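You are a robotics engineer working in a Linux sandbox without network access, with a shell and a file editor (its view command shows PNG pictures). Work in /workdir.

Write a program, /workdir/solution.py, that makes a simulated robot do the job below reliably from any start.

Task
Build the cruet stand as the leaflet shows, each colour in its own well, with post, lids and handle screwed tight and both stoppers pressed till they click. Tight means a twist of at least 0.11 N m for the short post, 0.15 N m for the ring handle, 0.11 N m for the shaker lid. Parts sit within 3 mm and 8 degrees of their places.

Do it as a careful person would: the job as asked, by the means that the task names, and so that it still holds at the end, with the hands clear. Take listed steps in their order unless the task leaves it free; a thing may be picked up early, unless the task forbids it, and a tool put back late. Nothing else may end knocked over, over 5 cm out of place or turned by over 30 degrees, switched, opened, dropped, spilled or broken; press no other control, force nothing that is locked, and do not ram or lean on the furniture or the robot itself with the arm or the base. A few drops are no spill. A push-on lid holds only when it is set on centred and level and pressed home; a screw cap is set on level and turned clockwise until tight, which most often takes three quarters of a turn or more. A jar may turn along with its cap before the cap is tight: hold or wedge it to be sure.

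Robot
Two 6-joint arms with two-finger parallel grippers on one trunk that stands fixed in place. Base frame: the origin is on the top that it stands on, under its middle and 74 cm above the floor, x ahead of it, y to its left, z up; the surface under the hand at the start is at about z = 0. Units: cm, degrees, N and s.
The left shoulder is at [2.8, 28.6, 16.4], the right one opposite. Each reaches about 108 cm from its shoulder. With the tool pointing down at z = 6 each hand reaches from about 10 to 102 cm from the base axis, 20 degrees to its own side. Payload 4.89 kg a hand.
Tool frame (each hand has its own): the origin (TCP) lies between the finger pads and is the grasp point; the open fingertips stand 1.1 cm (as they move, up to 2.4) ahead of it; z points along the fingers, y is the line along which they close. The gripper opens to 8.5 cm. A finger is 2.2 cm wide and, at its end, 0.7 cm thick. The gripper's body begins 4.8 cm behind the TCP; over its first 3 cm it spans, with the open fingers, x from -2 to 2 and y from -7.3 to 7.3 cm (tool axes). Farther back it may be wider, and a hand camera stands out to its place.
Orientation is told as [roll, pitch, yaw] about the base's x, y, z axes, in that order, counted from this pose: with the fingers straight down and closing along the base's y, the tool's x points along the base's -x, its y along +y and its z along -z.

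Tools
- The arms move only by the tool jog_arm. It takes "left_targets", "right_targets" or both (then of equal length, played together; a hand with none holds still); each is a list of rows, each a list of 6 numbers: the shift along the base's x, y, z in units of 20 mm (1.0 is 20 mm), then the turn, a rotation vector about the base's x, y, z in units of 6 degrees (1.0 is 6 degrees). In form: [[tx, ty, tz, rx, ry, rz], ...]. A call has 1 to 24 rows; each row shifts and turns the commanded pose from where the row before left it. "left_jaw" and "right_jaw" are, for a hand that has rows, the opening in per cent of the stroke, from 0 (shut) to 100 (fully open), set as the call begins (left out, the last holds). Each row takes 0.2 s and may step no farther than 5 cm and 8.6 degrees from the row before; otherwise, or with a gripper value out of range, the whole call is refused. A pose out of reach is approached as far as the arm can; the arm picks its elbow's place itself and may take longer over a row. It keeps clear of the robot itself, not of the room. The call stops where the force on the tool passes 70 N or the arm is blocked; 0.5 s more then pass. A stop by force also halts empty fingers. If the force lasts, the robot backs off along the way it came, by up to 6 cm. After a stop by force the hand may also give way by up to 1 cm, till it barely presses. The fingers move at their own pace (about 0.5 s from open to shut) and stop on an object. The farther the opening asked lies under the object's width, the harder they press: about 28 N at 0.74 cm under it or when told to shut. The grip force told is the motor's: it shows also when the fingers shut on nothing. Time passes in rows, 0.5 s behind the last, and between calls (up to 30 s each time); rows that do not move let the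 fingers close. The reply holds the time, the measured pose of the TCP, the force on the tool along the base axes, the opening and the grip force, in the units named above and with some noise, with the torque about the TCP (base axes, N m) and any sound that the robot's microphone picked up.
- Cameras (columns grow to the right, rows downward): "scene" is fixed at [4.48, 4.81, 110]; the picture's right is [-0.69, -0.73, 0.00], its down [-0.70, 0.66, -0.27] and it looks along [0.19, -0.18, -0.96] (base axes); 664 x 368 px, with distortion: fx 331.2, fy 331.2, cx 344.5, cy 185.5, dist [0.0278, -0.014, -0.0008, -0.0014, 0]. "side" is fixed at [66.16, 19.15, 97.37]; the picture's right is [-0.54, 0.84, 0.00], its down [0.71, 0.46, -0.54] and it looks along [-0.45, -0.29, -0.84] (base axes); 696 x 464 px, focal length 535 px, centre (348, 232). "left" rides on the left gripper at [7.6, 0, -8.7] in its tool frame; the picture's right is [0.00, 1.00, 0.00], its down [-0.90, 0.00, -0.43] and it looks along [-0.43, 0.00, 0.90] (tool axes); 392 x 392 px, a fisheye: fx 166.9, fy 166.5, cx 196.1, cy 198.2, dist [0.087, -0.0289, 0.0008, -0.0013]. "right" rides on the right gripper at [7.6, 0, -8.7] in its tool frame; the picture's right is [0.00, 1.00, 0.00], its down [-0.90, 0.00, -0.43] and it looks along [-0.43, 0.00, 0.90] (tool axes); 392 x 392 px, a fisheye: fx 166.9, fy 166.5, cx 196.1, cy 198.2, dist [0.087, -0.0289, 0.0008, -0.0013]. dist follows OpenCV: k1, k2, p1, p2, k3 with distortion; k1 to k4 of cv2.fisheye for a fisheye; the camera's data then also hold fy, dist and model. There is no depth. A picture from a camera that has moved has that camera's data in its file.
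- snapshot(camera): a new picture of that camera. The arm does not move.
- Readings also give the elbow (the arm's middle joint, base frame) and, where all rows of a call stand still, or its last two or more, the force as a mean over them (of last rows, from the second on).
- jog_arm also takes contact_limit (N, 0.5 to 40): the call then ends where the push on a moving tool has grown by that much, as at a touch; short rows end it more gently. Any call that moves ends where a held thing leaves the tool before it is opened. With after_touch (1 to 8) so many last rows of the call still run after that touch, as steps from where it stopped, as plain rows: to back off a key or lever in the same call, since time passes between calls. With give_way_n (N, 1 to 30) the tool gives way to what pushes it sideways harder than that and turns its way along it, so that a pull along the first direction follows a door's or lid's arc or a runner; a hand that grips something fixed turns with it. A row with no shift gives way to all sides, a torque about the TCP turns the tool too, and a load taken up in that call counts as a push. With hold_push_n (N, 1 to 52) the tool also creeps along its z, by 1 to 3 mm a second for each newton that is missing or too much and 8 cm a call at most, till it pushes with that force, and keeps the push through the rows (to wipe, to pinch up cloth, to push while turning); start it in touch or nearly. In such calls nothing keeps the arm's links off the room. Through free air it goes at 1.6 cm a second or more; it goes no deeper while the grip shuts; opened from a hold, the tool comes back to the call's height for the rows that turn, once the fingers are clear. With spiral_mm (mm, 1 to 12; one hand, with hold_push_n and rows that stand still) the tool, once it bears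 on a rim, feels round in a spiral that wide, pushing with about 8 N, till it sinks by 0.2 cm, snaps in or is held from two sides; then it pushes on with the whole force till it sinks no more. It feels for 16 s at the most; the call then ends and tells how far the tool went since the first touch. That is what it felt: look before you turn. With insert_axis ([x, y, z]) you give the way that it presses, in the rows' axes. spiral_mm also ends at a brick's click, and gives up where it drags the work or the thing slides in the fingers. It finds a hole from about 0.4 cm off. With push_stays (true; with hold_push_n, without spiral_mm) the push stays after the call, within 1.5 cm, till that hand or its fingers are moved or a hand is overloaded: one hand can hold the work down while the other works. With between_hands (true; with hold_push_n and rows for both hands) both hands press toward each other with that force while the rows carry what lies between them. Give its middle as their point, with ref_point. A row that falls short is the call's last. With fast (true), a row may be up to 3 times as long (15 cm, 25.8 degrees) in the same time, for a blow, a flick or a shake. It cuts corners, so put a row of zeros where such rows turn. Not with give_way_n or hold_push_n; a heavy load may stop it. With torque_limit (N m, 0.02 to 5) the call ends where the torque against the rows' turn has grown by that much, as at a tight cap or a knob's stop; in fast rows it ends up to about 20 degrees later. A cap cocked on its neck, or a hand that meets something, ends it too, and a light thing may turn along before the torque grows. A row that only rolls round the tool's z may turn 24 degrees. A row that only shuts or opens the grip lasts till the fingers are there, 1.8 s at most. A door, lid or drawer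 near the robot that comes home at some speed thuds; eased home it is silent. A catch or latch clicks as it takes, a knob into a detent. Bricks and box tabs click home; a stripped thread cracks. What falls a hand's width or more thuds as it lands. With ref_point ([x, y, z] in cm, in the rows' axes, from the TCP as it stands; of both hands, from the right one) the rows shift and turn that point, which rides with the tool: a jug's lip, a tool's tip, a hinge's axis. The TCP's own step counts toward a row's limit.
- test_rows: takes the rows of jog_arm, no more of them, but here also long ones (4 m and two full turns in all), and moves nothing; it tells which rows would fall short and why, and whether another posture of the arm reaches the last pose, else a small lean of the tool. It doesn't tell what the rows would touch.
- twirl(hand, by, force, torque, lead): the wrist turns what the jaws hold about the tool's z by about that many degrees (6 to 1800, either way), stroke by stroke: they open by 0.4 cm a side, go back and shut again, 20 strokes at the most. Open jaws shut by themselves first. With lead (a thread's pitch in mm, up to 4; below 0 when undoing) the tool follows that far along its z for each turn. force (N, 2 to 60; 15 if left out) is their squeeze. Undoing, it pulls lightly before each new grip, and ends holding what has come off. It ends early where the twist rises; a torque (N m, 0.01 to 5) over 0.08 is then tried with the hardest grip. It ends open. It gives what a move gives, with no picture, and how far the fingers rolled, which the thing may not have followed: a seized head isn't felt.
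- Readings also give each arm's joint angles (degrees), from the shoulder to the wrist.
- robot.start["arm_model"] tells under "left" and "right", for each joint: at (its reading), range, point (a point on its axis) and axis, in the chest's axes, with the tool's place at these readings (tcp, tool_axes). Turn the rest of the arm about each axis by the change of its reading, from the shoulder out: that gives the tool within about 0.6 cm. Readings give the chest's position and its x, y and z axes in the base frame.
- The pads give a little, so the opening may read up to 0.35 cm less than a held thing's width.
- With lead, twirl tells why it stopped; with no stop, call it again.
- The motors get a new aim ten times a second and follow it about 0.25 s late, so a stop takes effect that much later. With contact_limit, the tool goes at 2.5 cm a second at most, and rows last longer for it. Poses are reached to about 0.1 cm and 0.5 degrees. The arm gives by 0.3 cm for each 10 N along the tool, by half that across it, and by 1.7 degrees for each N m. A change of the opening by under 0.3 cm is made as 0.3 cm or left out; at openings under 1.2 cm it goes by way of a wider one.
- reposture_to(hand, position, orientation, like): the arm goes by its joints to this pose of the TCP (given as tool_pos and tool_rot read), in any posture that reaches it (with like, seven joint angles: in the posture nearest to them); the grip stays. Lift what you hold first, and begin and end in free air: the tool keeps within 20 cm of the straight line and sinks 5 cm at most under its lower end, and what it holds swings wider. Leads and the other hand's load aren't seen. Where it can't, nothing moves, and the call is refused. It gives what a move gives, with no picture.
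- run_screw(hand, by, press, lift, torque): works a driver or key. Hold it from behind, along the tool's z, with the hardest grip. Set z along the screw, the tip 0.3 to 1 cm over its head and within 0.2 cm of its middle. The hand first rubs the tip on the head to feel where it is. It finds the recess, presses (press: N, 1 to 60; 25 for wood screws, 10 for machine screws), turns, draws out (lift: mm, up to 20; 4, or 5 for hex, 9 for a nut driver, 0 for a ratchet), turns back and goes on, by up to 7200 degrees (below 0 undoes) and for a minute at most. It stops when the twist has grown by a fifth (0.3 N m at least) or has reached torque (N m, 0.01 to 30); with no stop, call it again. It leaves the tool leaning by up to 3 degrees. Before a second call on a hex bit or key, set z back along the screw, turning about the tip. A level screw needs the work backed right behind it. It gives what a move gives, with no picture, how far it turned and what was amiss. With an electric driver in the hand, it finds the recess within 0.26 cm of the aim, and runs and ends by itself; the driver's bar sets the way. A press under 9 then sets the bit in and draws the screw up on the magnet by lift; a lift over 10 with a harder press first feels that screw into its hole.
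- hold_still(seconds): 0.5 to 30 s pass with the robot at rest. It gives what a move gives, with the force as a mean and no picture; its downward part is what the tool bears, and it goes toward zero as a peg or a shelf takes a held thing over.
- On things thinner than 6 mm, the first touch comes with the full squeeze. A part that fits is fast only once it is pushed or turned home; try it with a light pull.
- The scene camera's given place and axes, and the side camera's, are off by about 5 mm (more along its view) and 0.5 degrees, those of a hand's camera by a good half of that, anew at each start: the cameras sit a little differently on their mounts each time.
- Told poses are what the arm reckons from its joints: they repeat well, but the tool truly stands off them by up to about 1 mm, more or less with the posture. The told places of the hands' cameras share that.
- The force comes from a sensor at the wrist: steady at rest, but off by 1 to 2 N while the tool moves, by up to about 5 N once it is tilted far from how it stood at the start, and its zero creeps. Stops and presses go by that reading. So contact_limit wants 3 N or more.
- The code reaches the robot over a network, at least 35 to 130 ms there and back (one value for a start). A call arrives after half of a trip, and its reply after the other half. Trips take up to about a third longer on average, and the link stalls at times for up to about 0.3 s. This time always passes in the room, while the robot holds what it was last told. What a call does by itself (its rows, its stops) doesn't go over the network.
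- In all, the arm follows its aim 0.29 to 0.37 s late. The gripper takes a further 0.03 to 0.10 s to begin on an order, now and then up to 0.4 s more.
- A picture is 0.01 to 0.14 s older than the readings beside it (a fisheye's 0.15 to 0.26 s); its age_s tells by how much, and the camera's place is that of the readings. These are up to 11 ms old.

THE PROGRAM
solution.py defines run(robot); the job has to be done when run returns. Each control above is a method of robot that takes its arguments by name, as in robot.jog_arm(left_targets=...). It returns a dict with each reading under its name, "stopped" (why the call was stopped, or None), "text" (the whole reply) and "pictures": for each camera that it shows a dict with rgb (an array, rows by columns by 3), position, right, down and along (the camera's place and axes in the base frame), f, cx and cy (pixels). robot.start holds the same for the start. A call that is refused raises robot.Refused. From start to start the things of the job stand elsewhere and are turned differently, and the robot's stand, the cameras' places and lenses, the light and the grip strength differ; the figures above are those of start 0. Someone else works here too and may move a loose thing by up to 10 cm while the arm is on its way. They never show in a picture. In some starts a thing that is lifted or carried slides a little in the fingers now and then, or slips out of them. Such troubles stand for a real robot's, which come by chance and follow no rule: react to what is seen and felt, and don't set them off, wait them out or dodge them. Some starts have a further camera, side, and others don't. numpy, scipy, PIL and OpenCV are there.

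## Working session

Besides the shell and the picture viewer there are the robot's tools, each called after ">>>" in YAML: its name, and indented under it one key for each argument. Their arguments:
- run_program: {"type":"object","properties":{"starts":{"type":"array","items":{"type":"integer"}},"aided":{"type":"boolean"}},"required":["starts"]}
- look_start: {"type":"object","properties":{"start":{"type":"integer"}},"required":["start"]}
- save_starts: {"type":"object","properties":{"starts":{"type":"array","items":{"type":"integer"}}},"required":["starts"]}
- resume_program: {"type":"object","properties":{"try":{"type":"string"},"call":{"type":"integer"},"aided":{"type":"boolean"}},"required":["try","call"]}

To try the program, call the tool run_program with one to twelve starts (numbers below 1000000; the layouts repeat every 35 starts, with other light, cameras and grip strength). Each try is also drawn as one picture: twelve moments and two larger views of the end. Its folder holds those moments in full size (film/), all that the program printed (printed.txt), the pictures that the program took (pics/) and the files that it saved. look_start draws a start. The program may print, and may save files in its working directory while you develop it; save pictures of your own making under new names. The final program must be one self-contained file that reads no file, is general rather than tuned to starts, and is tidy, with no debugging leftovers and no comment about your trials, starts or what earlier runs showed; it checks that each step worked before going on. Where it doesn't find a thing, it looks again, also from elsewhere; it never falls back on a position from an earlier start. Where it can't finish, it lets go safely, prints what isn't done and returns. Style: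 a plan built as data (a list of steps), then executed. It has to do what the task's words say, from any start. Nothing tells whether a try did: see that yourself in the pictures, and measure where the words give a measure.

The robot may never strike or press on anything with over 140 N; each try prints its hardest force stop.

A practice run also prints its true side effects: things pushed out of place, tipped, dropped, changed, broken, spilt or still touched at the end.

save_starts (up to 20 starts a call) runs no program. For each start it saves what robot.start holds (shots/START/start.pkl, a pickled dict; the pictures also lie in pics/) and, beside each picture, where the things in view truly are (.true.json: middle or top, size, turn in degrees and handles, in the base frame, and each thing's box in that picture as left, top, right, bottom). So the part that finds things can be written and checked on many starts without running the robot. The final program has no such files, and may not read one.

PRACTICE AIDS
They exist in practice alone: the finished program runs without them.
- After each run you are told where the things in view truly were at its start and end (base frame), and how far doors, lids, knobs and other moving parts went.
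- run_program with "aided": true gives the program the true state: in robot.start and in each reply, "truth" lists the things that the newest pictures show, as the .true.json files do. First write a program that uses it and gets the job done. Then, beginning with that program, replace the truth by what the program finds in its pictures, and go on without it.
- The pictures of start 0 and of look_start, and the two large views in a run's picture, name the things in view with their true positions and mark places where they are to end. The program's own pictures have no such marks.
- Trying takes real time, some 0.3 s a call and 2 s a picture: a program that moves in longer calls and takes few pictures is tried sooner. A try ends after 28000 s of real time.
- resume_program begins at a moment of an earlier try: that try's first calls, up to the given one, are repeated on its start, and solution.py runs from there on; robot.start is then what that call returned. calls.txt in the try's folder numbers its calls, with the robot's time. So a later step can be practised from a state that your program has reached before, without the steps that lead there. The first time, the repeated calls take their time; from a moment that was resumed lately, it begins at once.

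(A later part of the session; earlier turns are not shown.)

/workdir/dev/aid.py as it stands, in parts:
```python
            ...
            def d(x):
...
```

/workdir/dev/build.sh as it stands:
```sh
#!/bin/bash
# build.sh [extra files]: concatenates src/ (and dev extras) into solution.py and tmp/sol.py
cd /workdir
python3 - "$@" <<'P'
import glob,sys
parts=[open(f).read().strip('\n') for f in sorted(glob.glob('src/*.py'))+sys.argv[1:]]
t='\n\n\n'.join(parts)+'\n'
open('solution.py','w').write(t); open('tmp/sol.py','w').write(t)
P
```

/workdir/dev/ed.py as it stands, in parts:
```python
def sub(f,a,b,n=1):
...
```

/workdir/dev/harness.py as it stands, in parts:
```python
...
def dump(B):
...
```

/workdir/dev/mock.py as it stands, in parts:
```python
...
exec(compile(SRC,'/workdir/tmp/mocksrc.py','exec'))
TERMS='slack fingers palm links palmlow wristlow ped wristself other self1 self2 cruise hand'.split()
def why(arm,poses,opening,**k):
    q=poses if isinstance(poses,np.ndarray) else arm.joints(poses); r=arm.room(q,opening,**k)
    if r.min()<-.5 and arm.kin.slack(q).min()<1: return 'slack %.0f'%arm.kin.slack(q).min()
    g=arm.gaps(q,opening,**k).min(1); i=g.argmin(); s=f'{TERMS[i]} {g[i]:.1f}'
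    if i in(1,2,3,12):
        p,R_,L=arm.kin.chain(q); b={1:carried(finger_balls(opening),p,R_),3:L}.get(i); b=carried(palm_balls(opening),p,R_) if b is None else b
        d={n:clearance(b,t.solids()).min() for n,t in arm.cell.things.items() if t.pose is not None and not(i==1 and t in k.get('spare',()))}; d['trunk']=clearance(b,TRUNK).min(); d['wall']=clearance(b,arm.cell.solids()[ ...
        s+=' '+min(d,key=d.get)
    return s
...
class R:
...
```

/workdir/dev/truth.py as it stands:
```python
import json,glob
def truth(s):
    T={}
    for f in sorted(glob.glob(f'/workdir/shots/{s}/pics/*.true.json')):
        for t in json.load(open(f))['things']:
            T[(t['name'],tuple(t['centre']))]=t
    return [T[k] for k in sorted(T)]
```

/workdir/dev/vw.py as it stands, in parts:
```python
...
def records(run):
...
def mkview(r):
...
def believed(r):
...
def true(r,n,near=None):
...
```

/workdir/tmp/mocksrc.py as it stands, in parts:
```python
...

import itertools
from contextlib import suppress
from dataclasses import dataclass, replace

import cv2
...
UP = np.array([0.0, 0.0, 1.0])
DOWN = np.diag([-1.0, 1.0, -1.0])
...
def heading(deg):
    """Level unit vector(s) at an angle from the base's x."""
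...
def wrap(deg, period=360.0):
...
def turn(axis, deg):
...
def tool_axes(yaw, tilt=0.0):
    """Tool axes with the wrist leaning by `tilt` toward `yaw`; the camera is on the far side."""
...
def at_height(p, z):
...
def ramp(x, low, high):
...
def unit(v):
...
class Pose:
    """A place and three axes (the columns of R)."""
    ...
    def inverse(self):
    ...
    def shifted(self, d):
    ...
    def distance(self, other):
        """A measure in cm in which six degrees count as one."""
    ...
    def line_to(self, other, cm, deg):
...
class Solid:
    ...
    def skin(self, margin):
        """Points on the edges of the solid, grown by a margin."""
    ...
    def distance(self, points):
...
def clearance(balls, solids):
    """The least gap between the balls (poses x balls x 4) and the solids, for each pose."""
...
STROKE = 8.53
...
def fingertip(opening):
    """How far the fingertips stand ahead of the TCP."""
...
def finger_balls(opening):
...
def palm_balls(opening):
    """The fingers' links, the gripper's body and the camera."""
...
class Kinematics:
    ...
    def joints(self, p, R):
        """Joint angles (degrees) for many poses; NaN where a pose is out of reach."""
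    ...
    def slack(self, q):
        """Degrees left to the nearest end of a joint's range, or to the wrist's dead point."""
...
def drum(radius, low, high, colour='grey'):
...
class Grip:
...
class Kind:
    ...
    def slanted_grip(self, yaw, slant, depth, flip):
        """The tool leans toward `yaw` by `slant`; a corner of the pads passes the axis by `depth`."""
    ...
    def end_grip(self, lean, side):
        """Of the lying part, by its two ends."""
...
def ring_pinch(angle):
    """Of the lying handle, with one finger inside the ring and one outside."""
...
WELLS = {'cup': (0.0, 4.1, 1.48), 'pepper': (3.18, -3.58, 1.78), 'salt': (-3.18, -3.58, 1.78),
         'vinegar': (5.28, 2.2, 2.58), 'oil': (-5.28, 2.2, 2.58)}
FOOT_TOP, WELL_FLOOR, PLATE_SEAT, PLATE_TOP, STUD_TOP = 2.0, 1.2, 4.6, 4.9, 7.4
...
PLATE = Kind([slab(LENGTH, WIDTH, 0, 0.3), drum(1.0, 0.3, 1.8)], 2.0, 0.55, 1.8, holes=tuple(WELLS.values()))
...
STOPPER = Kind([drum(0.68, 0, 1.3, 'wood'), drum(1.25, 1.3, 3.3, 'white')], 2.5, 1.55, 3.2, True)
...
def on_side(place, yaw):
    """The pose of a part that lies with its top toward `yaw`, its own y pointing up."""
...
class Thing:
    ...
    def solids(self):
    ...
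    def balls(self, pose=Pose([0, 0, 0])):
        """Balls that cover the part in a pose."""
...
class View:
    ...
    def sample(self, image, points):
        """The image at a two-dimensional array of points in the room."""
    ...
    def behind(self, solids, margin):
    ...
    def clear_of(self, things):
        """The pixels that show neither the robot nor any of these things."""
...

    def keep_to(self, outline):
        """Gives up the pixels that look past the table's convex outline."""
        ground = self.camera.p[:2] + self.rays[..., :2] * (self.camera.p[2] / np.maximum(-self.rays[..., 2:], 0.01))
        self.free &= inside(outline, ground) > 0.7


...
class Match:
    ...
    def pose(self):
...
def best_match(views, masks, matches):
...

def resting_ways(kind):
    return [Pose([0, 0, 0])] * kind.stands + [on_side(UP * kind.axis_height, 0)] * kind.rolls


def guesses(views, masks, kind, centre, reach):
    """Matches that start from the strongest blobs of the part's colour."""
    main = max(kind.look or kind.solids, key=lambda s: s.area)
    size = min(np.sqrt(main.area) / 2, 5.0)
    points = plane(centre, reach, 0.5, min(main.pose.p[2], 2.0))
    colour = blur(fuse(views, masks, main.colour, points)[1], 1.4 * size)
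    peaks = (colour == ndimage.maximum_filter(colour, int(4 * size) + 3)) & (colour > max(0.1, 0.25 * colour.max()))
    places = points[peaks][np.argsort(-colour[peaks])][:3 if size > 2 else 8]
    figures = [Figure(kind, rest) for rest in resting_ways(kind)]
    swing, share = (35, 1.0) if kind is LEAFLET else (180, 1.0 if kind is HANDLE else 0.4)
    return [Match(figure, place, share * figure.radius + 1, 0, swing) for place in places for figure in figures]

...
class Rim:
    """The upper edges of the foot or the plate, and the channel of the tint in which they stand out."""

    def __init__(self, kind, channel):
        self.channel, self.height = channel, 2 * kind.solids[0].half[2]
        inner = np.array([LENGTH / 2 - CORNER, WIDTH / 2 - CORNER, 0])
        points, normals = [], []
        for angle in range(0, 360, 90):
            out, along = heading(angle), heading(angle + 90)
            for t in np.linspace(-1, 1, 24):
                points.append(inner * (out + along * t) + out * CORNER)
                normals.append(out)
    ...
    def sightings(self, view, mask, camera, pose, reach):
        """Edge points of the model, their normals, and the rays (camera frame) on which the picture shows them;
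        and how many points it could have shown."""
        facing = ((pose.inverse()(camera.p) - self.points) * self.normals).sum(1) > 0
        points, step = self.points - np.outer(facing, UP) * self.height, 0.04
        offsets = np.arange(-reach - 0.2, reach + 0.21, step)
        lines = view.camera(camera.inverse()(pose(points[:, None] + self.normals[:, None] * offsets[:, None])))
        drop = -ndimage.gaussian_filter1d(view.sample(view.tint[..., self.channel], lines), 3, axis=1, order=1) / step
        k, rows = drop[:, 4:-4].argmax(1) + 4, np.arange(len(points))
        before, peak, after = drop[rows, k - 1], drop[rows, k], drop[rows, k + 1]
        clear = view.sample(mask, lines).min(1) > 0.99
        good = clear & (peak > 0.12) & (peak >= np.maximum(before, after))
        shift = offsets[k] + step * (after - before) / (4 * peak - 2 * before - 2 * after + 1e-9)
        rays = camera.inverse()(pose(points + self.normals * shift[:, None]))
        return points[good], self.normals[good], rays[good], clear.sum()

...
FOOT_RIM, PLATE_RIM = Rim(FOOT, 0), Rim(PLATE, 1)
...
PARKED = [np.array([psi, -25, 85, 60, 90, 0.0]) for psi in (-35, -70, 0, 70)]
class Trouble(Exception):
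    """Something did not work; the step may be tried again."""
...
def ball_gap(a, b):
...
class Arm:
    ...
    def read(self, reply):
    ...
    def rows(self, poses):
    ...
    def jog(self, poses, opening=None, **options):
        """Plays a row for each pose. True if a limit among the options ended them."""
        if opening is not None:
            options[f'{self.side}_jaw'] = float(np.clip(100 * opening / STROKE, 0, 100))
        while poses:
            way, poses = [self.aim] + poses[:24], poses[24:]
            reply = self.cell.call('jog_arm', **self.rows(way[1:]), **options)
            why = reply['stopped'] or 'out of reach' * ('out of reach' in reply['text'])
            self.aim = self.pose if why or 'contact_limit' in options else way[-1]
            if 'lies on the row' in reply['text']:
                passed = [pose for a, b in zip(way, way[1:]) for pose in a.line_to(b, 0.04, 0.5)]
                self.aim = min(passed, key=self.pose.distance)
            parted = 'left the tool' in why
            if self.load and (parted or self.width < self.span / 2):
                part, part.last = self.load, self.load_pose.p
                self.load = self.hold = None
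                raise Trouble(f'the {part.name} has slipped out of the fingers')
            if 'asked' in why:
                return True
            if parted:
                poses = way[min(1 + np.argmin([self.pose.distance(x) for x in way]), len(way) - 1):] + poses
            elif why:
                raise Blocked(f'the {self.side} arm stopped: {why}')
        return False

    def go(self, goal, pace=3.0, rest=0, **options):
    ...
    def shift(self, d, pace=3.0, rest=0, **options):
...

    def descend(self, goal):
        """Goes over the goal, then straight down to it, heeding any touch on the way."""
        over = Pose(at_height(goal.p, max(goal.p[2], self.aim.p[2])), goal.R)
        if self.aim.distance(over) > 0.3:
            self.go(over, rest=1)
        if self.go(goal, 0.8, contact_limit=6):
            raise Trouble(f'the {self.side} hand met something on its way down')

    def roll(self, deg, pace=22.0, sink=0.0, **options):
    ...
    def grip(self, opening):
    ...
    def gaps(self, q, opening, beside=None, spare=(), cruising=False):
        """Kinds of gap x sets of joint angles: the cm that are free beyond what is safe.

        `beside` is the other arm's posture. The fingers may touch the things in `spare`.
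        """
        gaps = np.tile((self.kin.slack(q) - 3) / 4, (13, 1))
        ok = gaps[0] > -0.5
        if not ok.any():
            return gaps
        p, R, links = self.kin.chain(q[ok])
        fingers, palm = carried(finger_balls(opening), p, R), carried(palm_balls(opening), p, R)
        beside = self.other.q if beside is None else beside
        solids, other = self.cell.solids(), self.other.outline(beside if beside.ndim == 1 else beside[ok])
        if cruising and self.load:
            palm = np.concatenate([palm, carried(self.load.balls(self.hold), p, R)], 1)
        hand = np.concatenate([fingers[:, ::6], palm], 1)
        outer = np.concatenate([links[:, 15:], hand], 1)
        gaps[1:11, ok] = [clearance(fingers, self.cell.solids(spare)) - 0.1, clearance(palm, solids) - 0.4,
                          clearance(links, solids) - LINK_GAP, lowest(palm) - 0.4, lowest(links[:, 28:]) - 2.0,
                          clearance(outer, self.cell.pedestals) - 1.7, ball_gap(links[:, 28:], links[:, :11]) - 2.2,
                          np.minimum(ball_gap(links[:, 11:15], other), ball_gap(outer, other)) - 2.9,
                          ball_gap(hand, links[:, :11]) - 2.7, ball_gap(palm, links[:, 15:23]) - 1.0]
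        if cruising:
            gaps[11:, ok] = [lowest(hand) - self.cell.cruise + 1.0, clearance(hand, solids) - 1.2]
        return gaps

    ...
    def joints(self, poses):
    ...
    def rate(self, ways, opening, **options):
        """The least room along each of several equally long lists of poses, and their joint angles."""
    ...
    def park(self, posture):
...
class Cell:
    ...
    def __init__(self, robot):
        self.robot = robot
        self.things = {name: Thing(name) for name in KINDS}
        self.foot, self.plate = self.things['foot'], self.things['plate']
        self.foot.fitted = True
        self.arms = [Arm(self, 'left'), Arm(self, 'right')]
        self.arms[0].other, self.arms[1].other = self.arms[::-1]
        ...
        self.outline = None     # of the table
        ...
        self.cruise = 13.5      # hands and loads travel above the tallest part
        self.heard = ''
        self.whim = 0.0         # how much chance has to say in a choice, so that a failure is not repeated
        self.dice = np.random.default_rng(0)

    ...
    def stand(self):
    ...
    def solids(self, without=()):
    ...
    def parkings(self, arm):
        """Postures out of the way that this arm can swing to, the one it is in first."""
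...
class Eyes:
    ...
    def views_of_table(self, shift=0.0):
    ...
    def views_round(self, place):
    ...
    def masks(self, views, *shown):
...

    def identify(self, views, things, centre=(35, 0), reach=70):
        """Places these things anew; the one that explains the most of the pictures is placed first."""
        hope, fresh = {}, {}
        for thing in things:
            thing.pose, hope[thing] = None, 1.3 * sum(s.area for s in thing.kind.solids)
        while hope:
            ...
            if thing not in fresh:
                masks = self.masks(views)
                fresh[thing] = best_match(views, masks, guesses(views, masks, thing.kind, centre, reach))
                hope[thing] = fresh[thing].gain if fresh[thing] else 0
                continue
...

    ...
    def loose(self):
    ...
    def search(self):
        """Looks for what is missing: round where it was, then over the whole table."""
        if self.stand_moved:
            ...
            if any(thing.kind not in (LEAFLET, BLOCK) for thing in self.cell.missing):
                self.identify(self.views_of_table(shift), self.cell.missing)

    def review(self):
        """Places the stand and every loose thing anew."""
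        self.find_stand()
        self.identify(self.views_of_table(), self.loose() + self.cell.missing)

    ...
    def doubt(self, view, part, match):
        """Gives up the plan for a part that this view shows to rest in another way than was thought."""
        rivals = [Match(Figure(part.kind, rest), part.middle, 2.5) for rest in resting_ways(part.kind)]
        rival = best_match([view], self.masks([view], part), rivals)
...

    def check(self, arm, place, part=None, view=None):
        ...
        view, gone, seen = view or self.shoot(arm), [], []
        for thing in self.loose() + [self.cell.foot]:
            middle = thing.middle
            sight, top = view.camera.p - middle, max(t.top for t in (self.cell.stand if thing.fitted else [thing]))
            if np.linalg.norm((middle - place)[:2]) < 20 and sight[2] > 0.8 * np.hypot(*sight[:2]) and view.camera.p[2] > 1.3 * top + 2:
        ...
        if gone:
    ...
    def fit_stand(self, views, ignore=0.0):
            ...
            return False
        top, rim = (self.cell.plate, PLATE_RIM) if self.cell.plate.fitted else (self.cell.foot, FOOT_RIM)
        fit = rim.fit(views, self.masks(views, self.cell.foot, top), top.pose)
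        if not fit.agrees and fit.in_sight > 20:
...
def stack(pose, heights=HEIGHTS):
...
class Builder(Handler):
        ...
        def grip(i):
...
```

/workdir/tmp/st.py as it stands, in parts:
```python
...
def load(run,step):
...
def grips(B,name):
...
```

```bash
cd /workdir; cat > tmp/e3.py <<'E'
import sys; sys.path.insert(0,'tmp')
from st import *
B=load('046_start16',11); part=B.things['stopper 1']; print(part.pose.p,part.pose.R[:,2],B.cell.arms[0].kin.base,B.cell.pedestals[0].pose.p,B.cell.pedestals[0].half)
G=[g for g in part.kind.grips(False) if g.play>1]
for arm in B.cell.arms:
  for k,beside in enumerate(PARKED):
    if arm.side=='left' and k: continue
    for g in G:
        P=part.pose@g.pose
        if arm.rate([stack(P)],g.opening,beside=beside,spare=[part])[0][0]>(0 if g.width<3 or beside[0]!=70 else -9):
            print(arm.side,beside[0],g.width,g.erects,'back',-P.R[:,2],'cam',P.R[:,0],why(arm,stack(P),g.opening,beside=beside,spare=[part]),arm.joints([P])[0].round())
print([p[0] for p in B.cell.parkings(B.cell.arms[0])])
E
python3 tmp/e3.py | head -60
```

```text
[18.3 39.6  1.2] [-0.2  1.   0. ] [ 6.  42.  16.4] [ 6.  42.  11.2] [ 7.  11.2]
right 0.0 3.3 False back [0.4 0.1 0.9] cam [ 0.9  0.2 -0.4] links 0.8 trunk [  66.   65.   35.   86.   69. -126.]
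right 70.0 3.3 False back [-0. -0.  1.] cam [-1.  -0.2  0. ] ped -6.8 [ 73.  57.  51. 109.  90.  63.]
right 70.0 3.3 False back [-0. -0.  1.] cam [1.  0.2 0. ] links -2.6 trunk [  73.   57.   51.  109.   90. -117.]
right 70.0 3.3 False back [0.4 0.1 0.9] cam [-0.9 -0.2  0.4] ped -1.8 [66. 65. 35. 86. 69. 54.]
right 70.0 3.3 False back [0.4 0.1 0.9] cam [ 0.9  0.2 -0.4] links 0.8 trunk [  66.   65.   35.   86.   69. -126.]
right 70.0 3.3 False back [-0.4 -0.1  0.9] cam [0.9 0.2 0.4] ped -7.8 [  79.   56.   60.  125.  113. -112.]
right 70.0 3.3 False back [-0. -0.  1.] cam [-1.  -0.2  0. ] ped -6.4 [ 72.  58.  51. 108.  90.  63.]
right 70.0 3.3 False back [-0. -0.  1.] cam [1.  0.2 0. ] links -2.5 trunk [  72.   58.   51.  108.   90. -117.]
right 70.0 3.3 False back [-0. -0.  1.] cam [-1.  -0.2  0. ] ped -7.3 [ 73.  57.  52. 109.  90.  63.]
right 70.0 3.3 False back [-0. -0.  1.] cam [1.  0.2 0. ] links -2.8 trunk [  73.   57.   52.  109.   90. -117.]
right 70.0 3.3 False back [-0. -0.  1.] cam [-1.  -0.2  0. ] ped -6.0 [ 72.  58.  50. 108.  90.  62.]
right 70.0 3.3 False back [-0. -0.  1.] cam [1.  0.2 0. ] links -2.4 trunk [  72.   58.   50.  108.   90. -118.]
right 70.0 3.3 False back [-0. -0.  1.] cam [-1.  -0.2  0. ] ped -7.7 [ 73.  57.  52. 109.  90.  64.]
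right 70.0 3.3 False back [-0. -0.  1.] cam [1.  0.2 0. ] links -2.9 trunk [  73.   57.   52.  109.   90. -116.]
[np.float64(-35.0), np.float64(-70.0), np.float64(0.0), np.float64(70.0)]
```

```bash
cd /workdir; cat > tmp/e3.py <<'E'
import sys; sys.path.insert(0,'tmp')
from st import *
B=load('046_start16',11); part=B.things['stopper 1']
G=[g for g in part.kind.grips(False)]
arm=B.cell.arms[0]; beside=PARKED[0]; print(arm.kin.low,arm.kin.high,arm.kin.length,arm.kin.side,arm.kin.link)
for g in G:
    P=part.pose@g.pose; r=arm.rate([stack(P)],g.opening,beside=beside,spare=[part])[0][0]
    if r>-.3 or g.width>3 and g.play>1 and P.R[0,2]<-.3:
        print(g.width,g.play,g.erects,'back',-P.R[:,2],'cam',P.R[:,0],why(arm,stack(P),g.opening,beside=beside,spare=[part]),arm.joints([P])[0].round(),arm.gaps(arm.joints([P]),g.opening,beside=beside,spare=[part])[6:11,0])
E
python3 tmp/e3.py | head -60; awk '/STEP 11/,0' runs/046_start16/trace.txt | grep "TEST .right" | cut -c1-260 | sed -n 4,30p | cut -d' ' -f1,7- | uniq -f1 -c
```

```text
[-170.  -95.    2.  -66. -170. -175.] [170. 112. 164. 273. 170. 175.] 24.200014000000003 13.400652999999998 9.998886
3.3 1.3 False back [0.4 0.1 0.9] cam [-0.9 -0.2  0.4] self1 -5.0 [-39. -31. 159. 106. 102. -27.] [-1.8  0.4 20.3 -4.9  6.8]
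3.3 1.3 False back [0.4 0.1 0.9] cam [ 0.9  0.2 -0.4] self1 -2.0 [-39. -31. 159. 106. 102. 153.] [ 0.1  0.4 20.3  0.7  8.3]
3.3 1.3 False back [0.7 0.1 0.7] cam [-0.7 -0.1  0.7] self1 -1.0 [-31.  -4. 149. 102. 105. -15.] [ 2.6  6.4 32.8  0.6  7. ]
3.3 1.3 False back [0.7 0.1 0.7] cam [ 0.7  0.1 -0.7] self1 -0.2 [-31.  -4. 149. 102. 105. 165.] [ 1.7  6.4 32.8  5.2  7.9]
3.3 0.7 False back [0.7 0.1 0.7] cam [ 0.7  0.1 -0.7] self1 -0.2 [-31.  -4. 149. 102. 105. 165.] [ 1.7  6.4 32.8  5.2  7.9]
      5 894 short: row 23 (row 23: the arm would meet the robot's body; short by 6.2 cm and 0.0 degrees; no clear posture reaches the last pose from here; it does with the tool turned by [-13.0, 6.0, 4.0] degrees about the base axes)"
      3 1132 short: row 23 (row 23: the arm would meet the robot's body; short by 6.2 cm and 0.0 degrees; no clear posture reaches the last pose from here; it does with the tool turned by [-4.0, 13.0, 6.0] degrees about the base axes)"
      1 1135 short: row 23 (row 23: the arm would meet the robot's body; short by 6.2 cm and 0.0 degrees; no clear posture reaches the last pose from here)"
     12 1313 short: row 23 (row 23: the arm would meet the robot's body; short by 6.2 cm and 0.0 degrees; no clear posture reaches the last pose from here; it does with the tool turned by [-4.0, 13.0, 6.0] degrees about the base axes)"
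```

```bash
cd /workdir; cat > tmp/do1.py <<'E'
import re
L,Rr=B.cell.arms
for a in B.cell.arms: a.shift(UP*max(1,34-a.pose.p[2]))
Rr.park(PARKED[0]); L.park(PARKED[0])
def probe(arm,goal,h=14):
    q=arm.joints([goal.shifted(UP*h)])[0]
    if not np.isfinite(q).all(): return 'nan'
    mid=np.r_[q[0],-10,100,q[3:]]
    poses=arm.poses(np.concatenate([np.linspace(arm.q,mid,11)[1:],np.linspace(mid,q,11)[1:]]))+[goal]
    t=P.test_rows(**arm.rows(poses))['text']
    if 'short' not in t: return '.'
    m=re.search(r'\(row (\d+): (.*?); short by ([\d.]+)',t)
    return (m[3] if m[1]=='21' else 'r'+m[1])+('B' if 'body' in m[2] else 'O' if 'other' in m[2] else 'S' if 'itself' in m[2] else '?'+m[2])
L.grip(0)
for bear in (-90,-60,-45,-30,0,30,45,60,90):
    out=[]
    for r in (8,9,10,11,12,13,14,15,16,18):
        R=tool_axes(bear+180,-60); tip=at_height(L.kin.base+heading(bear)*r,0.5+1.1*.87)
        out.append(probe(L,Pose(tip-R[:,2]*2.39,R)))
    print(bear,*out)
print(P.test_rows(left_targets=[[0,0,0,0,0,0]],left_jaw=100)['text'])
E
python3 - <<'E'
import json; json.dump({"fresh":1,"resume":["046_start16",1],"do":open('/workdir/tmp/do1.py').read()},open('/workdir/tmp/cfg.json','w'))
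E
sed -i 's/exec(CFG\[.do.\],globals(),{.B.:b,.P.:P}); return False/exec(CFG["do"],{**globals(),"B":b,"P":P}); return False/' dev/harness.py; grep -n 'exec(CFG' dev/harness.py; dev/build.sh dev/harness.py
```

```text
97:        if CFG.get('do'): exec(CFG["do"],{**globals(),"B":b,"P":P}); return False
```

>>> run_program:
  starts: [16]

```text
start 16: the program ran to its end; ended at 21 s after 104 calls; force stops 0; side effects: none; picture: runs/047_start16/film.png
truly, at the start (base frame, cm): cruet stand foot middle [32.5, 5.5, 1.6], turned -83.0 degrees; guard plate middle [30.9, -33.9, 0.9], turned -104.0 degrees; oil cruet middle [12.3, -12.0, 5.9], turned -127.0 degrees; vinegar cruet middle [53.0, 43.8, 5.9], turned -82.0 degrees; salt shaker middle [21.0, -10.8, 3.5], turned -95.0 degrees; pepper shaker middle [43.7, 7.6, 3.5], turned 112.0 degrees; toothpick cup middle [22.0, -3.9, 3.1], turned 83.0 degrees; short post middle [28.6, 24.8, 0.9], turned 90.0 degrees; ring handle middle [46.2, 23.7, 0.6], turned -55.0 degrees; shaker lid middle [43.6, -5.4, 0.9], turned 78.0 degrees; shaker lid middle [20.3, 34.1, 0.9], turned -146.0 degrees; cruet stopper middle [18.1, 41.3, 1.3], turned -73.0 degrees; cruet stopper middle [19.2, 7.4, 1.3], turned 123.0 degrees; parts block middle [43.0, 33.5, 1.2], turned -90.0 degrees; leaflet middle [65.4, 13.6, 13.3], turned -91.0 degrees
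truly, at the end (base frame, cm): cruet stand foot middle [32.5, 5.5, 1.6], turned -83.0 degrees; guard plate middle [30.9, -33.9, 0.9], turned -104.0 degrees; oil cruet middle [12.3, -12.0, 5.9], turned -127.0 degrees; vinegar cruet middle [53.0, 43.8, 5.9], turned -82.0 degrees; salt shaker middle [21.0, -10.8, 3.5], turned -95.0 degrees; pepper shaker middle [43.7, 7.6, 3.5], turned 112.0 degrees; toothpick cup middle [22.0, -3.9, 3.1], turned 83.0 degrees; short post middle [28.6, 24.8, 0.9], turned 90.0 degrees; ring handle middle [46.2, 23.7, 0.6], turned -55.0 degrees; shaker lid middle [43.6, -5.4, 0.9], turned 78.0 degrees; shaker lid middle [20.3, 34.1, 0.9], turned -146.0 degrees; cruet stopper middle [18.1, 41.3, 1.3], turned -73.0 degrees; cruet stopper middle [19.2, 7.4, 1.3], turned 123.0 degrees
-90 r20B r20B 5.8B . . . . . . .
-60 r20B r20B 6.7B . . . . . . .
-45 r20B r20B 6.7B . . . . . . .
-30 r20B r20B 5.4B . . . . . . .
0 r20B r20B 6.4B . . . . . . .
30 r20B r20B 5.4B . . . . . . .
45 r20B r20B 6.7B . . . . . . .
60 r20B r20B 7.6B . . . . . . .
90 r20B r20B 6.3B . . . . . . .
every row is in reach
Not done: make room for the shoulders; screw the post onto the foot; lay the guard plate on the post; stand the cup in its well; stand the pepper shaker in its well; stand the salt shaker in its well; screw a lid onto the pepper shaker; screw a lid onto the salt shaker; stand the vinegar cruet in its well; stand the oil cruet in its well; press a stopper into the vinegar cruet; press a stopper into the oil cruet; screw the ring handle onto the post; take the hands away
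calls 1:0 end 104 robot 21 s real 14 s
```

```bash
cd /workdir; cat > tmp/do1.py <<'E'
import re
L,Rr=B.cell.arms
for a in B.cell.arms: a.shift(UP*max(1,34-a.pose.p[2]))
Rr.park(PARKED[0]); L.park(PARKED[0])
def probe(arm,goal,back,op,**k):
    q=arm.joints([goal.shifted(back)])[0]
    if not np.isfinite(q).all(): return 'nan'
    mid=np.r_[q[0],-10,100,q[3:]]
    poses=arm.poses(np.concatenate([np.linspace(arm.q,mid,11)[1:],np.linspace(mid,q,11)[1:]]))+[goal]
    t=P.test_rows(**arm.rows(poses),**k)['text']
    if 'short' not in t: return '.'
    m=re.search(r'\(row (\d+): (.*?); short by ([\d.]+)',t)
    if m[1]!='21': return 'r'+m[1]
    at=goal.shifted(unit(back)*float(m[3])); balls=np.concatenate([finger_balls(op),palm_balls(op)]); c=at(balls[:,:3]); r=np.linalg.norm((c-L.kin.base)[:,:2],axis=1)-balls[:,3]; i=r.argmin()
    return '%.1f@%.0f'%(r[i],c[i,2])+('B' if 'body' in m[2] else 'O' if 'other' in m[2] else 'S' if 'itself' in m[2] else '?'+m[2])
for op,k in((0,{}),(0,{'left_jaw':54}),(4.6,{})):
  L.grip(op)
  for bear,tilt in ((0,60),(45,60),(45,35)):
    out=[]
    for z in (1.5,3,5,7,9,11,13,15,18,22):
        R=tool_axes(bear+180,-tilt); tip=at_height(L.kin.base+heading(bear)*6,z)
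        out.append(probe(L,Pose(tip-R[:,2]*2.39,R),heading(bear)*12,4.6 if k else op,**k))
    print(op,k,bear,tilt,*out)
L.park(PARKED[3])
for op in (0,4.6):
  Rr.grip(op)
  for yaw,tilt in ((180,-25),(90,-25),(135,-25),(270,25),(0,25),(45,25)):
    out=[]
    for z in (1.5,3,5,7,9,13):
        R=tool_axes(yaw,tilt); R=turn([0,1,0],10)@R; tip=at_height(L.kin.base+heading(-10)*6,z)
        out.append(probe(Rr,Pose(tip-R[:,2]*2.39,R),heading(-10)*16,op))
    print('right',op,yaw,tilt,*out)
E
python3 - <<'E'
import json; json.dump({"fresh":1,"resume":["046_start16",1],"do":open('/workdir/tmp/do1.py').read()},open('/workdir/tmp/cfg.json','w'))
E
```

```text
(no output)
```

>>> run_program:
  starts: [16]

```text
start 16: the program ran to its end; ended at 35 s after 169 calls; force stops 0; side effects: none; picture: runs/048_start16/film.png
truly, at the start (base frame, cm): cruet stand foot middle [32.5, 5.5, 1.6], turned -83.0 degrees; guard plate middle [30.9, -33.9, 0.9], turned -104.0 degrees; oil cruet middle [12.3, -12.0, 5.9], turned -127.0 degrees; vinegar cruet middle [53.0, 43.8, 5.9], turned -82.0 degrees; salt shaker middle [21.0, -10.8, 3.5], turned -95.0 degrees; pepper shaker middle [43.7, 7.6, 3.5], turned 112.0 degrees; toothpick cup middle [22.0, -3.9, 3.1], turned 83.0 degrees; short post middle [28.6, 24.8, 0.9], turned 90.0 degrees; ring handle middle [46.2, 23.7, 0.6], turned -55.0 degrees; shaker lid middle [43.6, -5.4, 0.9], turned 78.0 degrees; shaker lid middle [20.3, 34.1, 0.9], turned -146.0 degrees; cruet stopper middle [18.1, 41.3, 1.3], turned -73.0 degrees; cruet stopper middle [19.2, 7.4, 1.3], turned 123.0 degrees; parts block middle [43.0, 33.5, 1.2], turned -90.0 degrees; leaflet middle [65.4, 13.6, 13.3], turned -91.0 degrees
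truly, at the end (base frame, cm): cruet stand foot middle [32.5, 5.5, 1.6], turned -83.0 degrees; guard plate middle [30.9, -33.9, 0.9], turned -104.0 degrees; oil cruet middle [12.3, -12.0, 5.9], turned -127.0 degrees; vinegar cruet middle [53.0, 43.8, 5.9], turned -82.0 degrees; salt shaker middle [21.0, -10.8, 3.5], turned -95.0 degrees; pepper shaker middle [43.7, 7.6, 3.5], turned 112.0 degrees; toothpick cup middle [22.0, -3.9, 3.1], turned 83.0 degrees; short post middle [28.6, 24.8, 0.9], turned 90.0 degrees; ring handle middle [46.2, 23.7, 0.6], turned -55.0 degrees; shaker lid middle [43.6, -5.4, 0.9], turned 78.0 degrees; shaker lid middle [20.3, 34.1, 0.9], turned -146.0 degrees; cruet stopper middle [18.1, 41.3, 1.3], turned -73.0 degrees; cruet stopper middle [19.2, 7.4, 1.3], turned 123.0 degrees
0 {} 0 60 9.0@2B 10.5@4B 10.5@6B 10.0@8B 7.0@10B 8.1@12B 8.6@14B 8.9@16B 8.9@19B 7.4@23B
0 {} 45 60 8.5@2B 10.0@4B 10.0@6B 10.0@8B 9.0@10B 8.1@12B 8.6@14B 8.9@16B 9.0@19B 7.5@23B
0 {} 45 35 9.2@2B 10.1@4B 10.1@6B 10.1@8B 9.5@10B 9.2@12B 8.7@14B 9.1@16B 9.3@19B 8.0@23B
0 {'left_jaw': 54} 0 60 9.6@2B 11.1@4B 11.1@6B 10.6@8B 7.7@10B 8.7@12B 9.2@14B 9.5@16B 9.5@19B 8.1@23B
0 {'left_jaw': 54} 45 60 9.1@2B 10.6@4B 10.6@6B 10.6@8B 9.6@10B 8.7@12B 9.2@14B 9.5@16B 9.6@19B 8.2@23B
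0 {'left_jaw': 54} 45 35 9.7@2B 10.6@4B 10.6@6B 10.6@8B 10.0@10B 9.7@12B 9.2@14B 9.6@16B 9.8@19B 8.5@23B
4.6 {} 0 60 9.4@2B 10.6@4B 10.6@6B 10.1@8B 7.2@10B 8.3@12B 8.9@14B 9.2@16B 9.5@19B 8.0@23B
4.6 {} 45 60 9.4@2B 10.6@4B 10.6@6B 10.6@8B 9.5@10B 8.5@12B 8.9@14B 9.4@16B 9.5@19B 8.0@23B
4.6 {} 45 35 9.8@2B 10.6@4B 10.6@6B 10.6@8B 10.7@10B 10.9@12B 10.7@14B 10.2@16B 9.7@19B 8.2@23B
right 0 180 -25 9.2@2B 10.0@4B 10.0@6B 9.4@8B 6.0@10O 7.9@14O
right 0 90 -25 7.8@10B 7.3@12B 7.7@14O 7.7@16O 7.2@18O 5.8@22O
right 0 135 -25 9.1@2B 10.0@4B 9.9@6B 9.4@8B 6.7@10O 7.9@14O
right 0 270 25 7.8@10B 7.3@12B 7.7@14O 7.7@16O 7.2@18O 5.9@22O
right 0 0 25 8.1@16B 8.9@18B 8.9@20B 8.3@22B 4.9@24O 6.8@28O
right 0 45 25 nan nan nan nan nan nan
right 4.6 180 -25 9.7@2B 10.5@4B 10.5@6B 9.7@8B 6.2@10O 7.8@14O
right 4.6 90 -25 8.9@7B 8.8@9B 8.8@11B 7.8@13B 7.9@15O 7.3@19O
right 4.6 135 -25 8.7@3B 9.0@4B 8.9@6B 8.1@8B 6.7@10O 8.1@14O
right 4.6 270 25 8.9@7B 8.8@9B 8.8@11B 7.8@13B 7.9@15O 7.3@19O
right 4.6 0 25 8.5@16B 9.3@18B 9.3@20B 8.5@22B 4.8@24B 6.6@28O
right 4.6 45 25 nan nan nan nan nan nan
Not done: make room for the shoulders; screw the post onto the foot; lay the guard plate on the post; stand the cup in its well; stand the pepper shaker in its well; stand the salt shaker in its well; screw a lid onto the pepper shaker; screw a lid onto the salt shaker; stand the vinegar cruet in its well; stand the oil cruet in its well; press a stopper into the vinegar cruet; press a stopper into the oil cruet; screw the ring handle onto the post; take the hands away
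calls 1:0 end 169 robot 34 s real 28 s
```

```bash
cd /workdir; grep -h -B2 -A1 STOP runs/04[0-6]_start*/trace.txt | grep -v "^--" | grep -v "snap " | cut -c1-330 | grep -A1 -E "STOP None|blocked" | head -40; python3 - <<'E'
import sys; sys.path.insert(0,'dev')
from truth import truth
import numpy as np
L=[]
for k in range(35):
    for t in truth(k):
        c=np.array(t['centre']); r=min(np.hypot(c[0]-6,c[1]-s*42) for s in(1,-1))
        if r<16.5: L.append((round(r,1),k,t['name'],t['tilt']))
print(sorted(L))
E
```

```text
719 STOP None ["right hand out of reach, approached as far as the arm can: row 11 (row 11: the arm would meet the robot's body; short by 0.4 cm and 0.0 degrees)"] q[70.5, -25.1, 0.0, 85.1, 60.2, 90.4, 0.6] [67.6, 43.3, 0.0, 77.0, 140.6, 75.0, -35.2]
719 1085 descend<reach<take r [18.51, 39.87, 9.01] [-0.1, -25.0, 105.5] w3.21 F[-0.8, 0.8, 1.2] T[-0.16, -0.1, -0.05] 
--
1798 STOP None ['right hand out of reach, approached as far as the arm can: row 2 (row 2: joint 3 at its end (1 is at the shoulder); short by 0.7 cm and 0.0 degrees)'] q[70.3, -25.2, 0.0, 85.3, 60.4, 90.0, 0.7] [64.0, 68.0, 0.0, 1.7, 58.4, 67.7, 62.6]
1798 1823 rise<let_go<run r [21.42, 41.27, 22.04] [-0.1, 24.9, -0.8] w5.0 F[0.1, 0.7, 0.4] T[-0.07, -0.03, 0.03] 
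--
153 STOP None ["right hand out of reach, approached as far as the arm can: row 10 (row 10: the arm would meet the robot's body; short by 0.6 cm and 0.0 degrees)"] q[-35.0, -25.0, 0.0, 85.0, 60.0, 90.1, 0.0] [-32.1, 1.8, 0.0, 140.7, 86.7, 117.5, -17.3]
153 229 descend<reach<take r [18.28, -47.1, 7.43] [-0.3, 60.0, -0.3] w6.32 F[2.7, -1.9, 2.7] T[0.14, -0.17, -0.22] 
--
189 STOP None ["right hand out of reach, approached as far as the arm can: row 10 (row 10: the arm would meet the robot's body; short by 0.5 cm and 0.0 degrees)"] q[-35.0, -25.0, 0.0, 85.0, 60.0, 90.1, 0.0] [-32.2, 1.6, 0.0, 140.7, 86.9, 117.4, -17.7]
189 259 descend<reach<take r [18.32, -47.09, 7.44] [0.1, 59.8, 0.1] w6.32 F[2.4, -2.3, 2.3] T[0.14, -0.16, -0.28] 
[(np.float64(12.1), 16, 'cruet stopper', 90), (np.float64(12.1), 27, 'salt shaker', 0), (np.float64(12.4), 4, 'oil cruet', 0), (np.float64(12.4), 22, 'pepper shaker', 0), (np.float64(13.0), 32, 'oil cruet', 0), (np.float64(13.5), 6, 'shaker lid', 0), (np.float64(13.5), 31, 'shaker lid', 0), (np.float64(13.6), 1, 'shaker lid', 0), (np.float64(13.7), 31, 'cruet stopper', 90), (np.float64(13.8), 8, 'shaker lid', 0), (np.float64(13.9), 31, 'cruet stopper', 90), (np.float64(14.6), 9, 'shaker lid', 0), (np.float64(14.6), 22, 'cruet stopper', 90), (np.float64(14.7), 11, 'shaker lid', 0), (np.float64(15.1), 26, 'cruet stopper', 90), (np.float64(15.4), 11, 'pepper shaker', 0), (np.float64(15.7), 20, 'salt shaker', 0), (np.float64(15.8), 23, 'vinegar cruet', 0), (np.float64(15.9), 2, 'shaker lid', 0), (np.float64(16.1), 28, 'shaker lid', 0), (np.float64(16.2), 3, 'toothpick cup', 0), (np.float64(16.3), 16, 'shaker lid', 0)]
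```

```bash
cd /workdir; cat dev/ed.py; mkdir -p bak; tar czf bak/src_ctx6.tgz src; python3 - <<'E'
import sys; sys.path.insert(0,'dev')
from ed import sub
# ---- parts
sub('30','''    erects: bool = True     # the part can be stood upright in this grip

    @property
    def opening(self):
        return self.width + self.play


@dataclass
class Kind:''','''    erects: bool = True     # the part can be stood upright in this grip
    spin: float = 0.0       # about a round part's axis, which brings the hand to the side that is up when it lies

    @property
    def opening(self):
        return self.width + self.play

    @property
    def hold(self):
        return self.pose.inverse() @ Pose([0, 0, 0], turn(UP, self.spin))


@dataclass(eq=False)
class Kind:''')
sub('30','''    shifts: tuple = (-1, 1, 1.65)    # how far along the lying part the fingers may move to find room
''','''    shifts: tuple = (-1, 1, 1.65)    # how far along the lying part the fingers may move to find room
    mouth: int = 0          # the open end (1 upper, -1 lower) of a part whose outline is the same either way up
''')
sub('30','''    def top_grip(self, yaw):''','''    @property
    def on_head(self):
        return Pose(UP * self.height, DOWN)

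    def resting_ways(self, fallen):
        """The ways of resting on a level top that pictures can tell apart."""
        ways = [Pose([0, 0, 0])] * self.stands + [self.on_head] * (fallen and self is STOPPER)
        return ways + [on_side(UP * self.axis_height, 0)] * (self.rolls and (fallen or self.height > self.width))

    def top_grip(self, yaw):''')
sub('30','''    def grips(self, upright):
        """Every way to take the part just to move it."""
        found, flips = [], (False, True)
        if upright:
            found += [Grip(self.top_grip(yaw), self.width) for yaw in YAWS]
            found += [Grip(self.slanted_grip(yaw, slant, 1.3, flip), self.width, cost=0.008 * slant)
                      for yaw in YAWS for slant in (25, 45, 60) for flip in flips]
        else:
            depth = min(self.axis_height - 0.25, 1.3)
            for shift''','''    def grips(self, way):
        """Every way to take the part, upright (1), lying (0) or on its head (-1), just to move it."""
        found, flips, depth = [], (False, True), min(self.axis_height - 0.25, 1.3)
        if way > 0:
            found += [Grip(self.top_grip(yaw), self.width) for yaw in YAWS]
            for yaw, (slant, depth), flip in itertools.product(YAWS, ((25, 1.3), (45, 1.3), (60, 1.3), (50, 0.6)), flips):
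                found.append(Grip(self.slanted_grip(yaw, slant, depth, flip), self.width, cost=0.008 * slant + 1.3 - depth))
        elif way < 0:
            for yaw, slant, flip in itertools.product(YAWS, (40, 55), flips):
                pose = self.on_head @ self.slanted_grip(90 - yaw, slant, depth, flip)
                found.append(Grip(pose, self.width, erects=False, spin=yaw))
        else:
            for shift''')
sub('30','''                if self.height < STROKE - 1.2 and not (shift and lean):''','''                if self.height < STROKE - 1.2 and shift * lean <= 0:''')
sub('30','''CUP = Kind([drum(1.4, 0, 6.2, 'blue')], 2.8, 4.4, 5.2, True)
LID = Kind([drum(1.64, 0, 1.7)], 3.28, 0.3, 1.3)''','''CUP = Kind([drum(1.4, 0, 6.2, 'blue')], 2.8, 4.4, 5.2, True, mouth=1)
LID = Kind([drum(1.64, 0, 1.7)], 3.28, 0.3, 1.3, True, shifts=(), mouth=-1)''')
sub('30','''0.68, 10.1, 7.0, True, False, (-2.2, 2.4),
              tuple(grip for angle in range(-90, 91, 45) for grip in ring_pinch(angle)))''','''0.68, 10.1, 7.0, True, False, (-2.2, 2.4),
              more_grips=tuple(grip for angle in range(-90, 91, 45) for grip in ring_pinch(angle)))''')
sub('30','''    @property
    def upright(self):
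        return self.pose.R[2, 2] > 0.7
''','''    @property
    def way(self):
        """1 upright, 0 lying, -1 on its head."""
        return round(self.pose.R[2, 2])

    @property
    def perched(self):
        """It rests on another thing."""
        return min(self.pose.p[2], self.pose(UP * self.kind.height)[2]) > 0.6 + self.kind.axis_height * (self.way == 0)
''')
E
python3 - <<'E'
import sys; sys.path.insert(0,'/workdir/dev')
from mock import *
for lean in (25,-25):
    for side in (1,-1):
        g=STOPPER.end_grip(lean,side); print(lean,side,'back',-g.R[:,2])
g=STOPPER.grips(-1)[9]; print(g.spin,g.hold.inverse().R[:,2],g.hold.inverse()([0,0,fingertip(2.5)]))
E
grep -n "upright" src/[5-9]*.py | cut -c1-170
```

```text
def sub(f,a,b,n=1):
    f=f if f.startswith(('/','dev')) else [g for g in __import__('glob').glob('/workdir/src/*.py') if g.split('/')[-1].startswith(f)][0]
    t=open(f).read(); assert t.count(a)>=1,(f,a); open(f,'w').write(t.replace(a,b,n))
25 1 back [-0.4  0.9 -0. ]
25 -1 back [-0.4  0.9 -0. ]
-25 1 back [ 0.4  0.9 -0. ]
-25 -1 back [ 0.4  0.9 -0. ]
30.0 [ 0.  -0.6  0.8] [ 0.  -0.2  2. ]
src/80_skills.py:17:    """Picks parts up, stands them upright and carries them."""
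src/80_skills.py:50:        """Grips an upright part twice, crosswise, which centres it. `suits(arm, hold)` vets the grip."""
src/80_skills.py:83:    def resting_poses(self, part, upright):
src/80_skills.py:86:        if upright:
src/80_skills.py:98:        """Takes the part by any grip that fits and puts it on a free spot, upright if it can. False if none fits."""
src/80_skills.py:99:        every = part.kind.grips(part.upright)
src/80_skills.py:100:        for upright, grips in ((True, [g for g in every if g.erects]), (False, every * (not part.upright))):
src/80_skills.py:101:            places = self.resting_poses(part, upright) if grips else []
src/80_skills.py:176:            elif part.upright == part.kind.stands and (arm := take(part, suits)):
src/80_skills.py:183:        """Places in the air where the other hand can take the upright handle by its ring, best first."""
src/85_fitting.py:184:            if cruet.pose is not None and cruet.upright and self.cell.from_shoulders(cruet.pose.p) < 24.5:
```

```bash
cd /workdir; python3 - <<'E'
import sys; sys.path.insert(0,'dev')
from ed import sub
sub('00','''import itertools
from contextlib import suppress
''','''import itertools
from contextlib import suppress
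from copy import copy
''')
# ---- vision
sub('40','''    def keep_to(self, outline):''','''    def over(self, deck):
        """This view with the bare top of a thing taken for mat."""
        top, view = self.behind(deck.solids()[:1], 0), copy(self)
        if (top & self.free).any():
            off = (self.tint - np.median(self.tint[top & self.free], 0)) * [1, 1, 0.3]
            foreign = np.where(top, ramp(np.linalg.norm(off, axis=2), 0.04, 0.14), 1)
            view.maps = {colour: share * foreign for colour, share in self.maps.items()}
        view.free = self.free & ~self.behind(deck.solids()[1:], 0.3)
        return view

    def keep_to(self, outline):''')
sub('40','''def resting_ways(kind):
    return [Pose([0, 0, 0])] * kind.stands + [on_side(UP * kind.axis_height, 0)] * kind.rolls


def guesses(views, masks, kind, centre, reach):''','''def guesses(views, masks, kind, ways, centre, reach):''')
sub('40','''min(main.pose.p[2], 2.0))''','''ways[0].p[2] + min(main.pose.p[2], 2.0) * kind.stands)''')
sub('40','''for rest in resting_ways(kind)]''','''for rest in ways]''')
sub('45','''    """The upper edges of the foot or the plate, and the channel of the tint in which they stand out."""

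    def __init__(self, kind, channel):''','''    """The upper edges of the foot or the plate. They stand out in a channel of the tint, or, in glare, in its red."""

    def __init__(self, kind, channel):''')
sub('45','''        drop = -ndimage.gaussian_filter1d(view.sample(view.tint[..., self.channel], lines), 3, axis=1, order=1) / step
''','''        drops = -ndimage.gaussian_filter1d(view.sample(view.tint, lines), 3, axis=1, order=1) / step
        drop = np.where(drops[..., self.channel].max(1, keepdims=True) > 0.25, drops[..., self.channel], drops[..., 0])
''')
# ---- arm
sub('50','''                poses = way[min(1 + np.argmin([self.pose.distance(x) for x in way]), len(way) - 1):] + poses
''','''                ahead, *rest = way[min(1 + np.argmin([self.pose.distance(x) for x in way]), len(way) - 1):]
                poses = self.pose.line_to(ahead, 3.0, 7.0) + rest + poses
''')
sub('50','''                self.load = self.hold = None
                raise Trouble''','''                self.load = self.hold = None
                self.cell.fallen.add(part.kind)
                raise Trouble''')
sub('50','''        gaps = np.tile((self.kin.slack(q) - 3) / 4, (13, 1))''','''        gaps = np.tile((self.kin.slack(q) - 3) / 4, (14, 1))''')
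sub('50','''        gaps[1:11, ok] =''','''        gaps[1:12, ok] =''')
sub('50','''                          clearance(outer, self.cell.pedestals) - 1.7, ball_gap(links[:, 28:], links[:, :11]) - 2.2,
''','''                          clearance(outer, self.cell.pedestals) - 1.9, clearance(fingers, self.cell.pedestals) - 3.65,
                          ball_gap(links[:, 28:], links[:, :11]) - 2.2,
''')
sub('50','''            gaps[11:, ok] =''','''            gaps[12:, ok] =''')
sub('50','''    def descend(self, goal):
        """Goes over the goal, then straight down to it, heeding any touch on the way."""
        over = Pose(at_height(goal.p, max(goal.p[2], self.aim.p[2])), goal.R)
        if self.aim.distance(over) > 0.3:
            self.go(over, rest=1)
        if self.go(goal, 0.8, contact_limit=6):
            raise Trouble(f'the {self.side} hand met something on its way down')
''','''    def approach(self, goal):
        if self.go(goal, 0.8, contact_limit=6):
            raise Trouble(f'the {self.side} hand met something on its way')

    def descend(self, goal):
        """Goes over the goal, then straight down to it, heeding any touch on the way."""
        over = Pose(at_height(goal.p, max(goal.p[2], self.aim.p[2])), goal.R)
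        if self.aim.distance(over) > 0.3:
            self.go(over, rest=1)
        self.approach(goal)
''')
sub('60','''        self.heard = ''
''','''        self.fallen = set()     # kinds of part that may now rest in any way
        self.heard = ''
''')
sub('60','''    @property
    def missing(self):''','''    @property
    def deck(self):
        """The uppermost board of the stand."""
        return self.plate if self.plate.fitted else self.foot

    @property
    def missing(self):''')
# ---- eyes
sub('70','''    def identify(self, views, things, centre=(35, 0), reach=70):
        """Places these things anew; the one that explains the most of the pictures is placed first."""
        hope, fresh = {}, {}
''','''    def ways_of(self, thing, deck=None):
        """How a thing may rest on the table, or on a deck."""
        ways = thing.kind.resting_ways(thing.kind in self.cell.fallen)
        if deck is None:
            return ways
        in_well = [Pose(UP * WELL_FLOOR)] * (thing.name in WELLS)
        return [way.shifted(UP * deck.solids()[0].skin(0)[:, 2].max()) for way in ways] + in_well

    def identify(self, views, things, centre=(35, 0), reach=70, deck=None):
        """Places these things anew; the one that explains the most of the pictures is placed first."""
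        hope, fresh, beneath = {}, {}, [deck, self.cell.foot] if deck is self.cell.deck else [deck]
''')
sub('70','''                masks = self.masks(views)
                fresh[thing] = best_match(views, masks, guesses(views, masks, thing.kind, centre, reach))
''','''                masks, ways = self.masks(views, *beneath), self.ways_of(thing, deck)
                fresh[thing] = best_match(views, masks, guesses(views, masks, thing.kind, ways, centre, reach))
''')
sub('70','''        """Looks for what is missing: round where it was, then over the whole table."""''','''        """Looks for what is missing: round where it was, over the whole table, and, if it fell, on other things."""''')
sub('70','''                self.identify(self.views_of_table(shift), self.cell.missing)
''','''                self.identify(self.views_of_table(shift), self.cell.missing)
            for deck in (self.cell.deck, self.things['block']):
                fallen = [thing for thing in self.cell.missing if thing.kind in self.cell.fallen]
                if fallen and deck.pose is not None:
                    self.identify([view.over(deck) for view in self.views_round(deck.pose.p)], fallen, deck.pose.p, 11, deck)
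''')
sub('70','''for rest in resting_ways(part.kind)]''','''for rest in self.ways_of(part)]''')
sub('70','''        for thing in self.loose() + [self.cell.foot]:
            middle = thing.middle
''','''        for thing in [thing for thing in self.loose() if not thing.perched] + [self.cell.foot]:
            middle = thing.middle
''')
sub('70','''        top, rim = (self.cell.plate, PLATE_RIM) if self.cell.plate.fitted else (self.cell.foot, FOOT_RIM)
        fit = rim.fit(''','''        top = self.cell.deck
        fit = (PLATE_RIM if top.kind is PLATE else FOOT_RIM).fit(''')
E
sed -i "s/'slack fingers palm links palmlow wristlow ped wristself/'slack fingers palm links palmlow wristlow ped pedfing wristself/; s/if i in(1,2,3,12)/if i in(1,2,3,13)/" dev/mock.py
cat > tmp/e4.py <<'E'
import sys,glob; sys.path.insert(0,'dev')
from vw import *
import multiprocessing as mp
def f(run):
  out=[]
  for r in records(run):
    if 'measure_stand' in r['stack'] or 'look_at_stand' in r['stack']:
        T=believed(r)
        if not T['plate'].fitted: continue
        t=true(r,'plate')
        if not t: continue
        v=mkview(r); m=v.clear_of([x for x in T.values() if x not in (T['foot'],T['plate'])])
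        f=PLATE_RIM.fit([v],[m],T['plate'].pose); out.append((f.close/max(f.in_sight,1),f.play,np.linalg.norm((f.pose.p-t['centre'])[:2]),abs(wrap(f.pose.yaw-t['yaw'],180))))
  o=np.array(out); return run,len(o),o[:,0].min(),o[:,1].max(),o[:,2].mean(),o[:,2].max(),o[:,3].max()
with mp.Pool(2) as p:
    for x in p.map(f,['046_start%d'%k for k in (2,4,5,7,8,16,29)]): print('%s n%d share %.2f play %.2f err mean %.2f max %.2f yaw %.1f'%x)
E
python3 tmp/e4.py
```

```text
046_start2 n10 share 0.81 play 0.04 err mean 0.08 max 0.13 yaw 0.7
046_start4 n15 share 0.75 play 0.04 err mean 0.14 max 0.30 yaw 1.1
046_start5 n10 share 0.62 play 0.10 err mean 0.16 max 0.47 yaw 3.7
046_start7 n10 share 0.71 play 0.06 err mean 0.10 max 0.16 yaw 0.5
046_start8 n8 share 0.79 play 0.03 err mean 0.15 max 0.21 yaw 0.6
046_start16 n7 share 0.80 play 0.03 err mean 0.08 max 0.12 yaw 0.4
046_start29 n10 share 0.80 play 0.05 err mean 0.13 max 0.20 yaw 0.5
```

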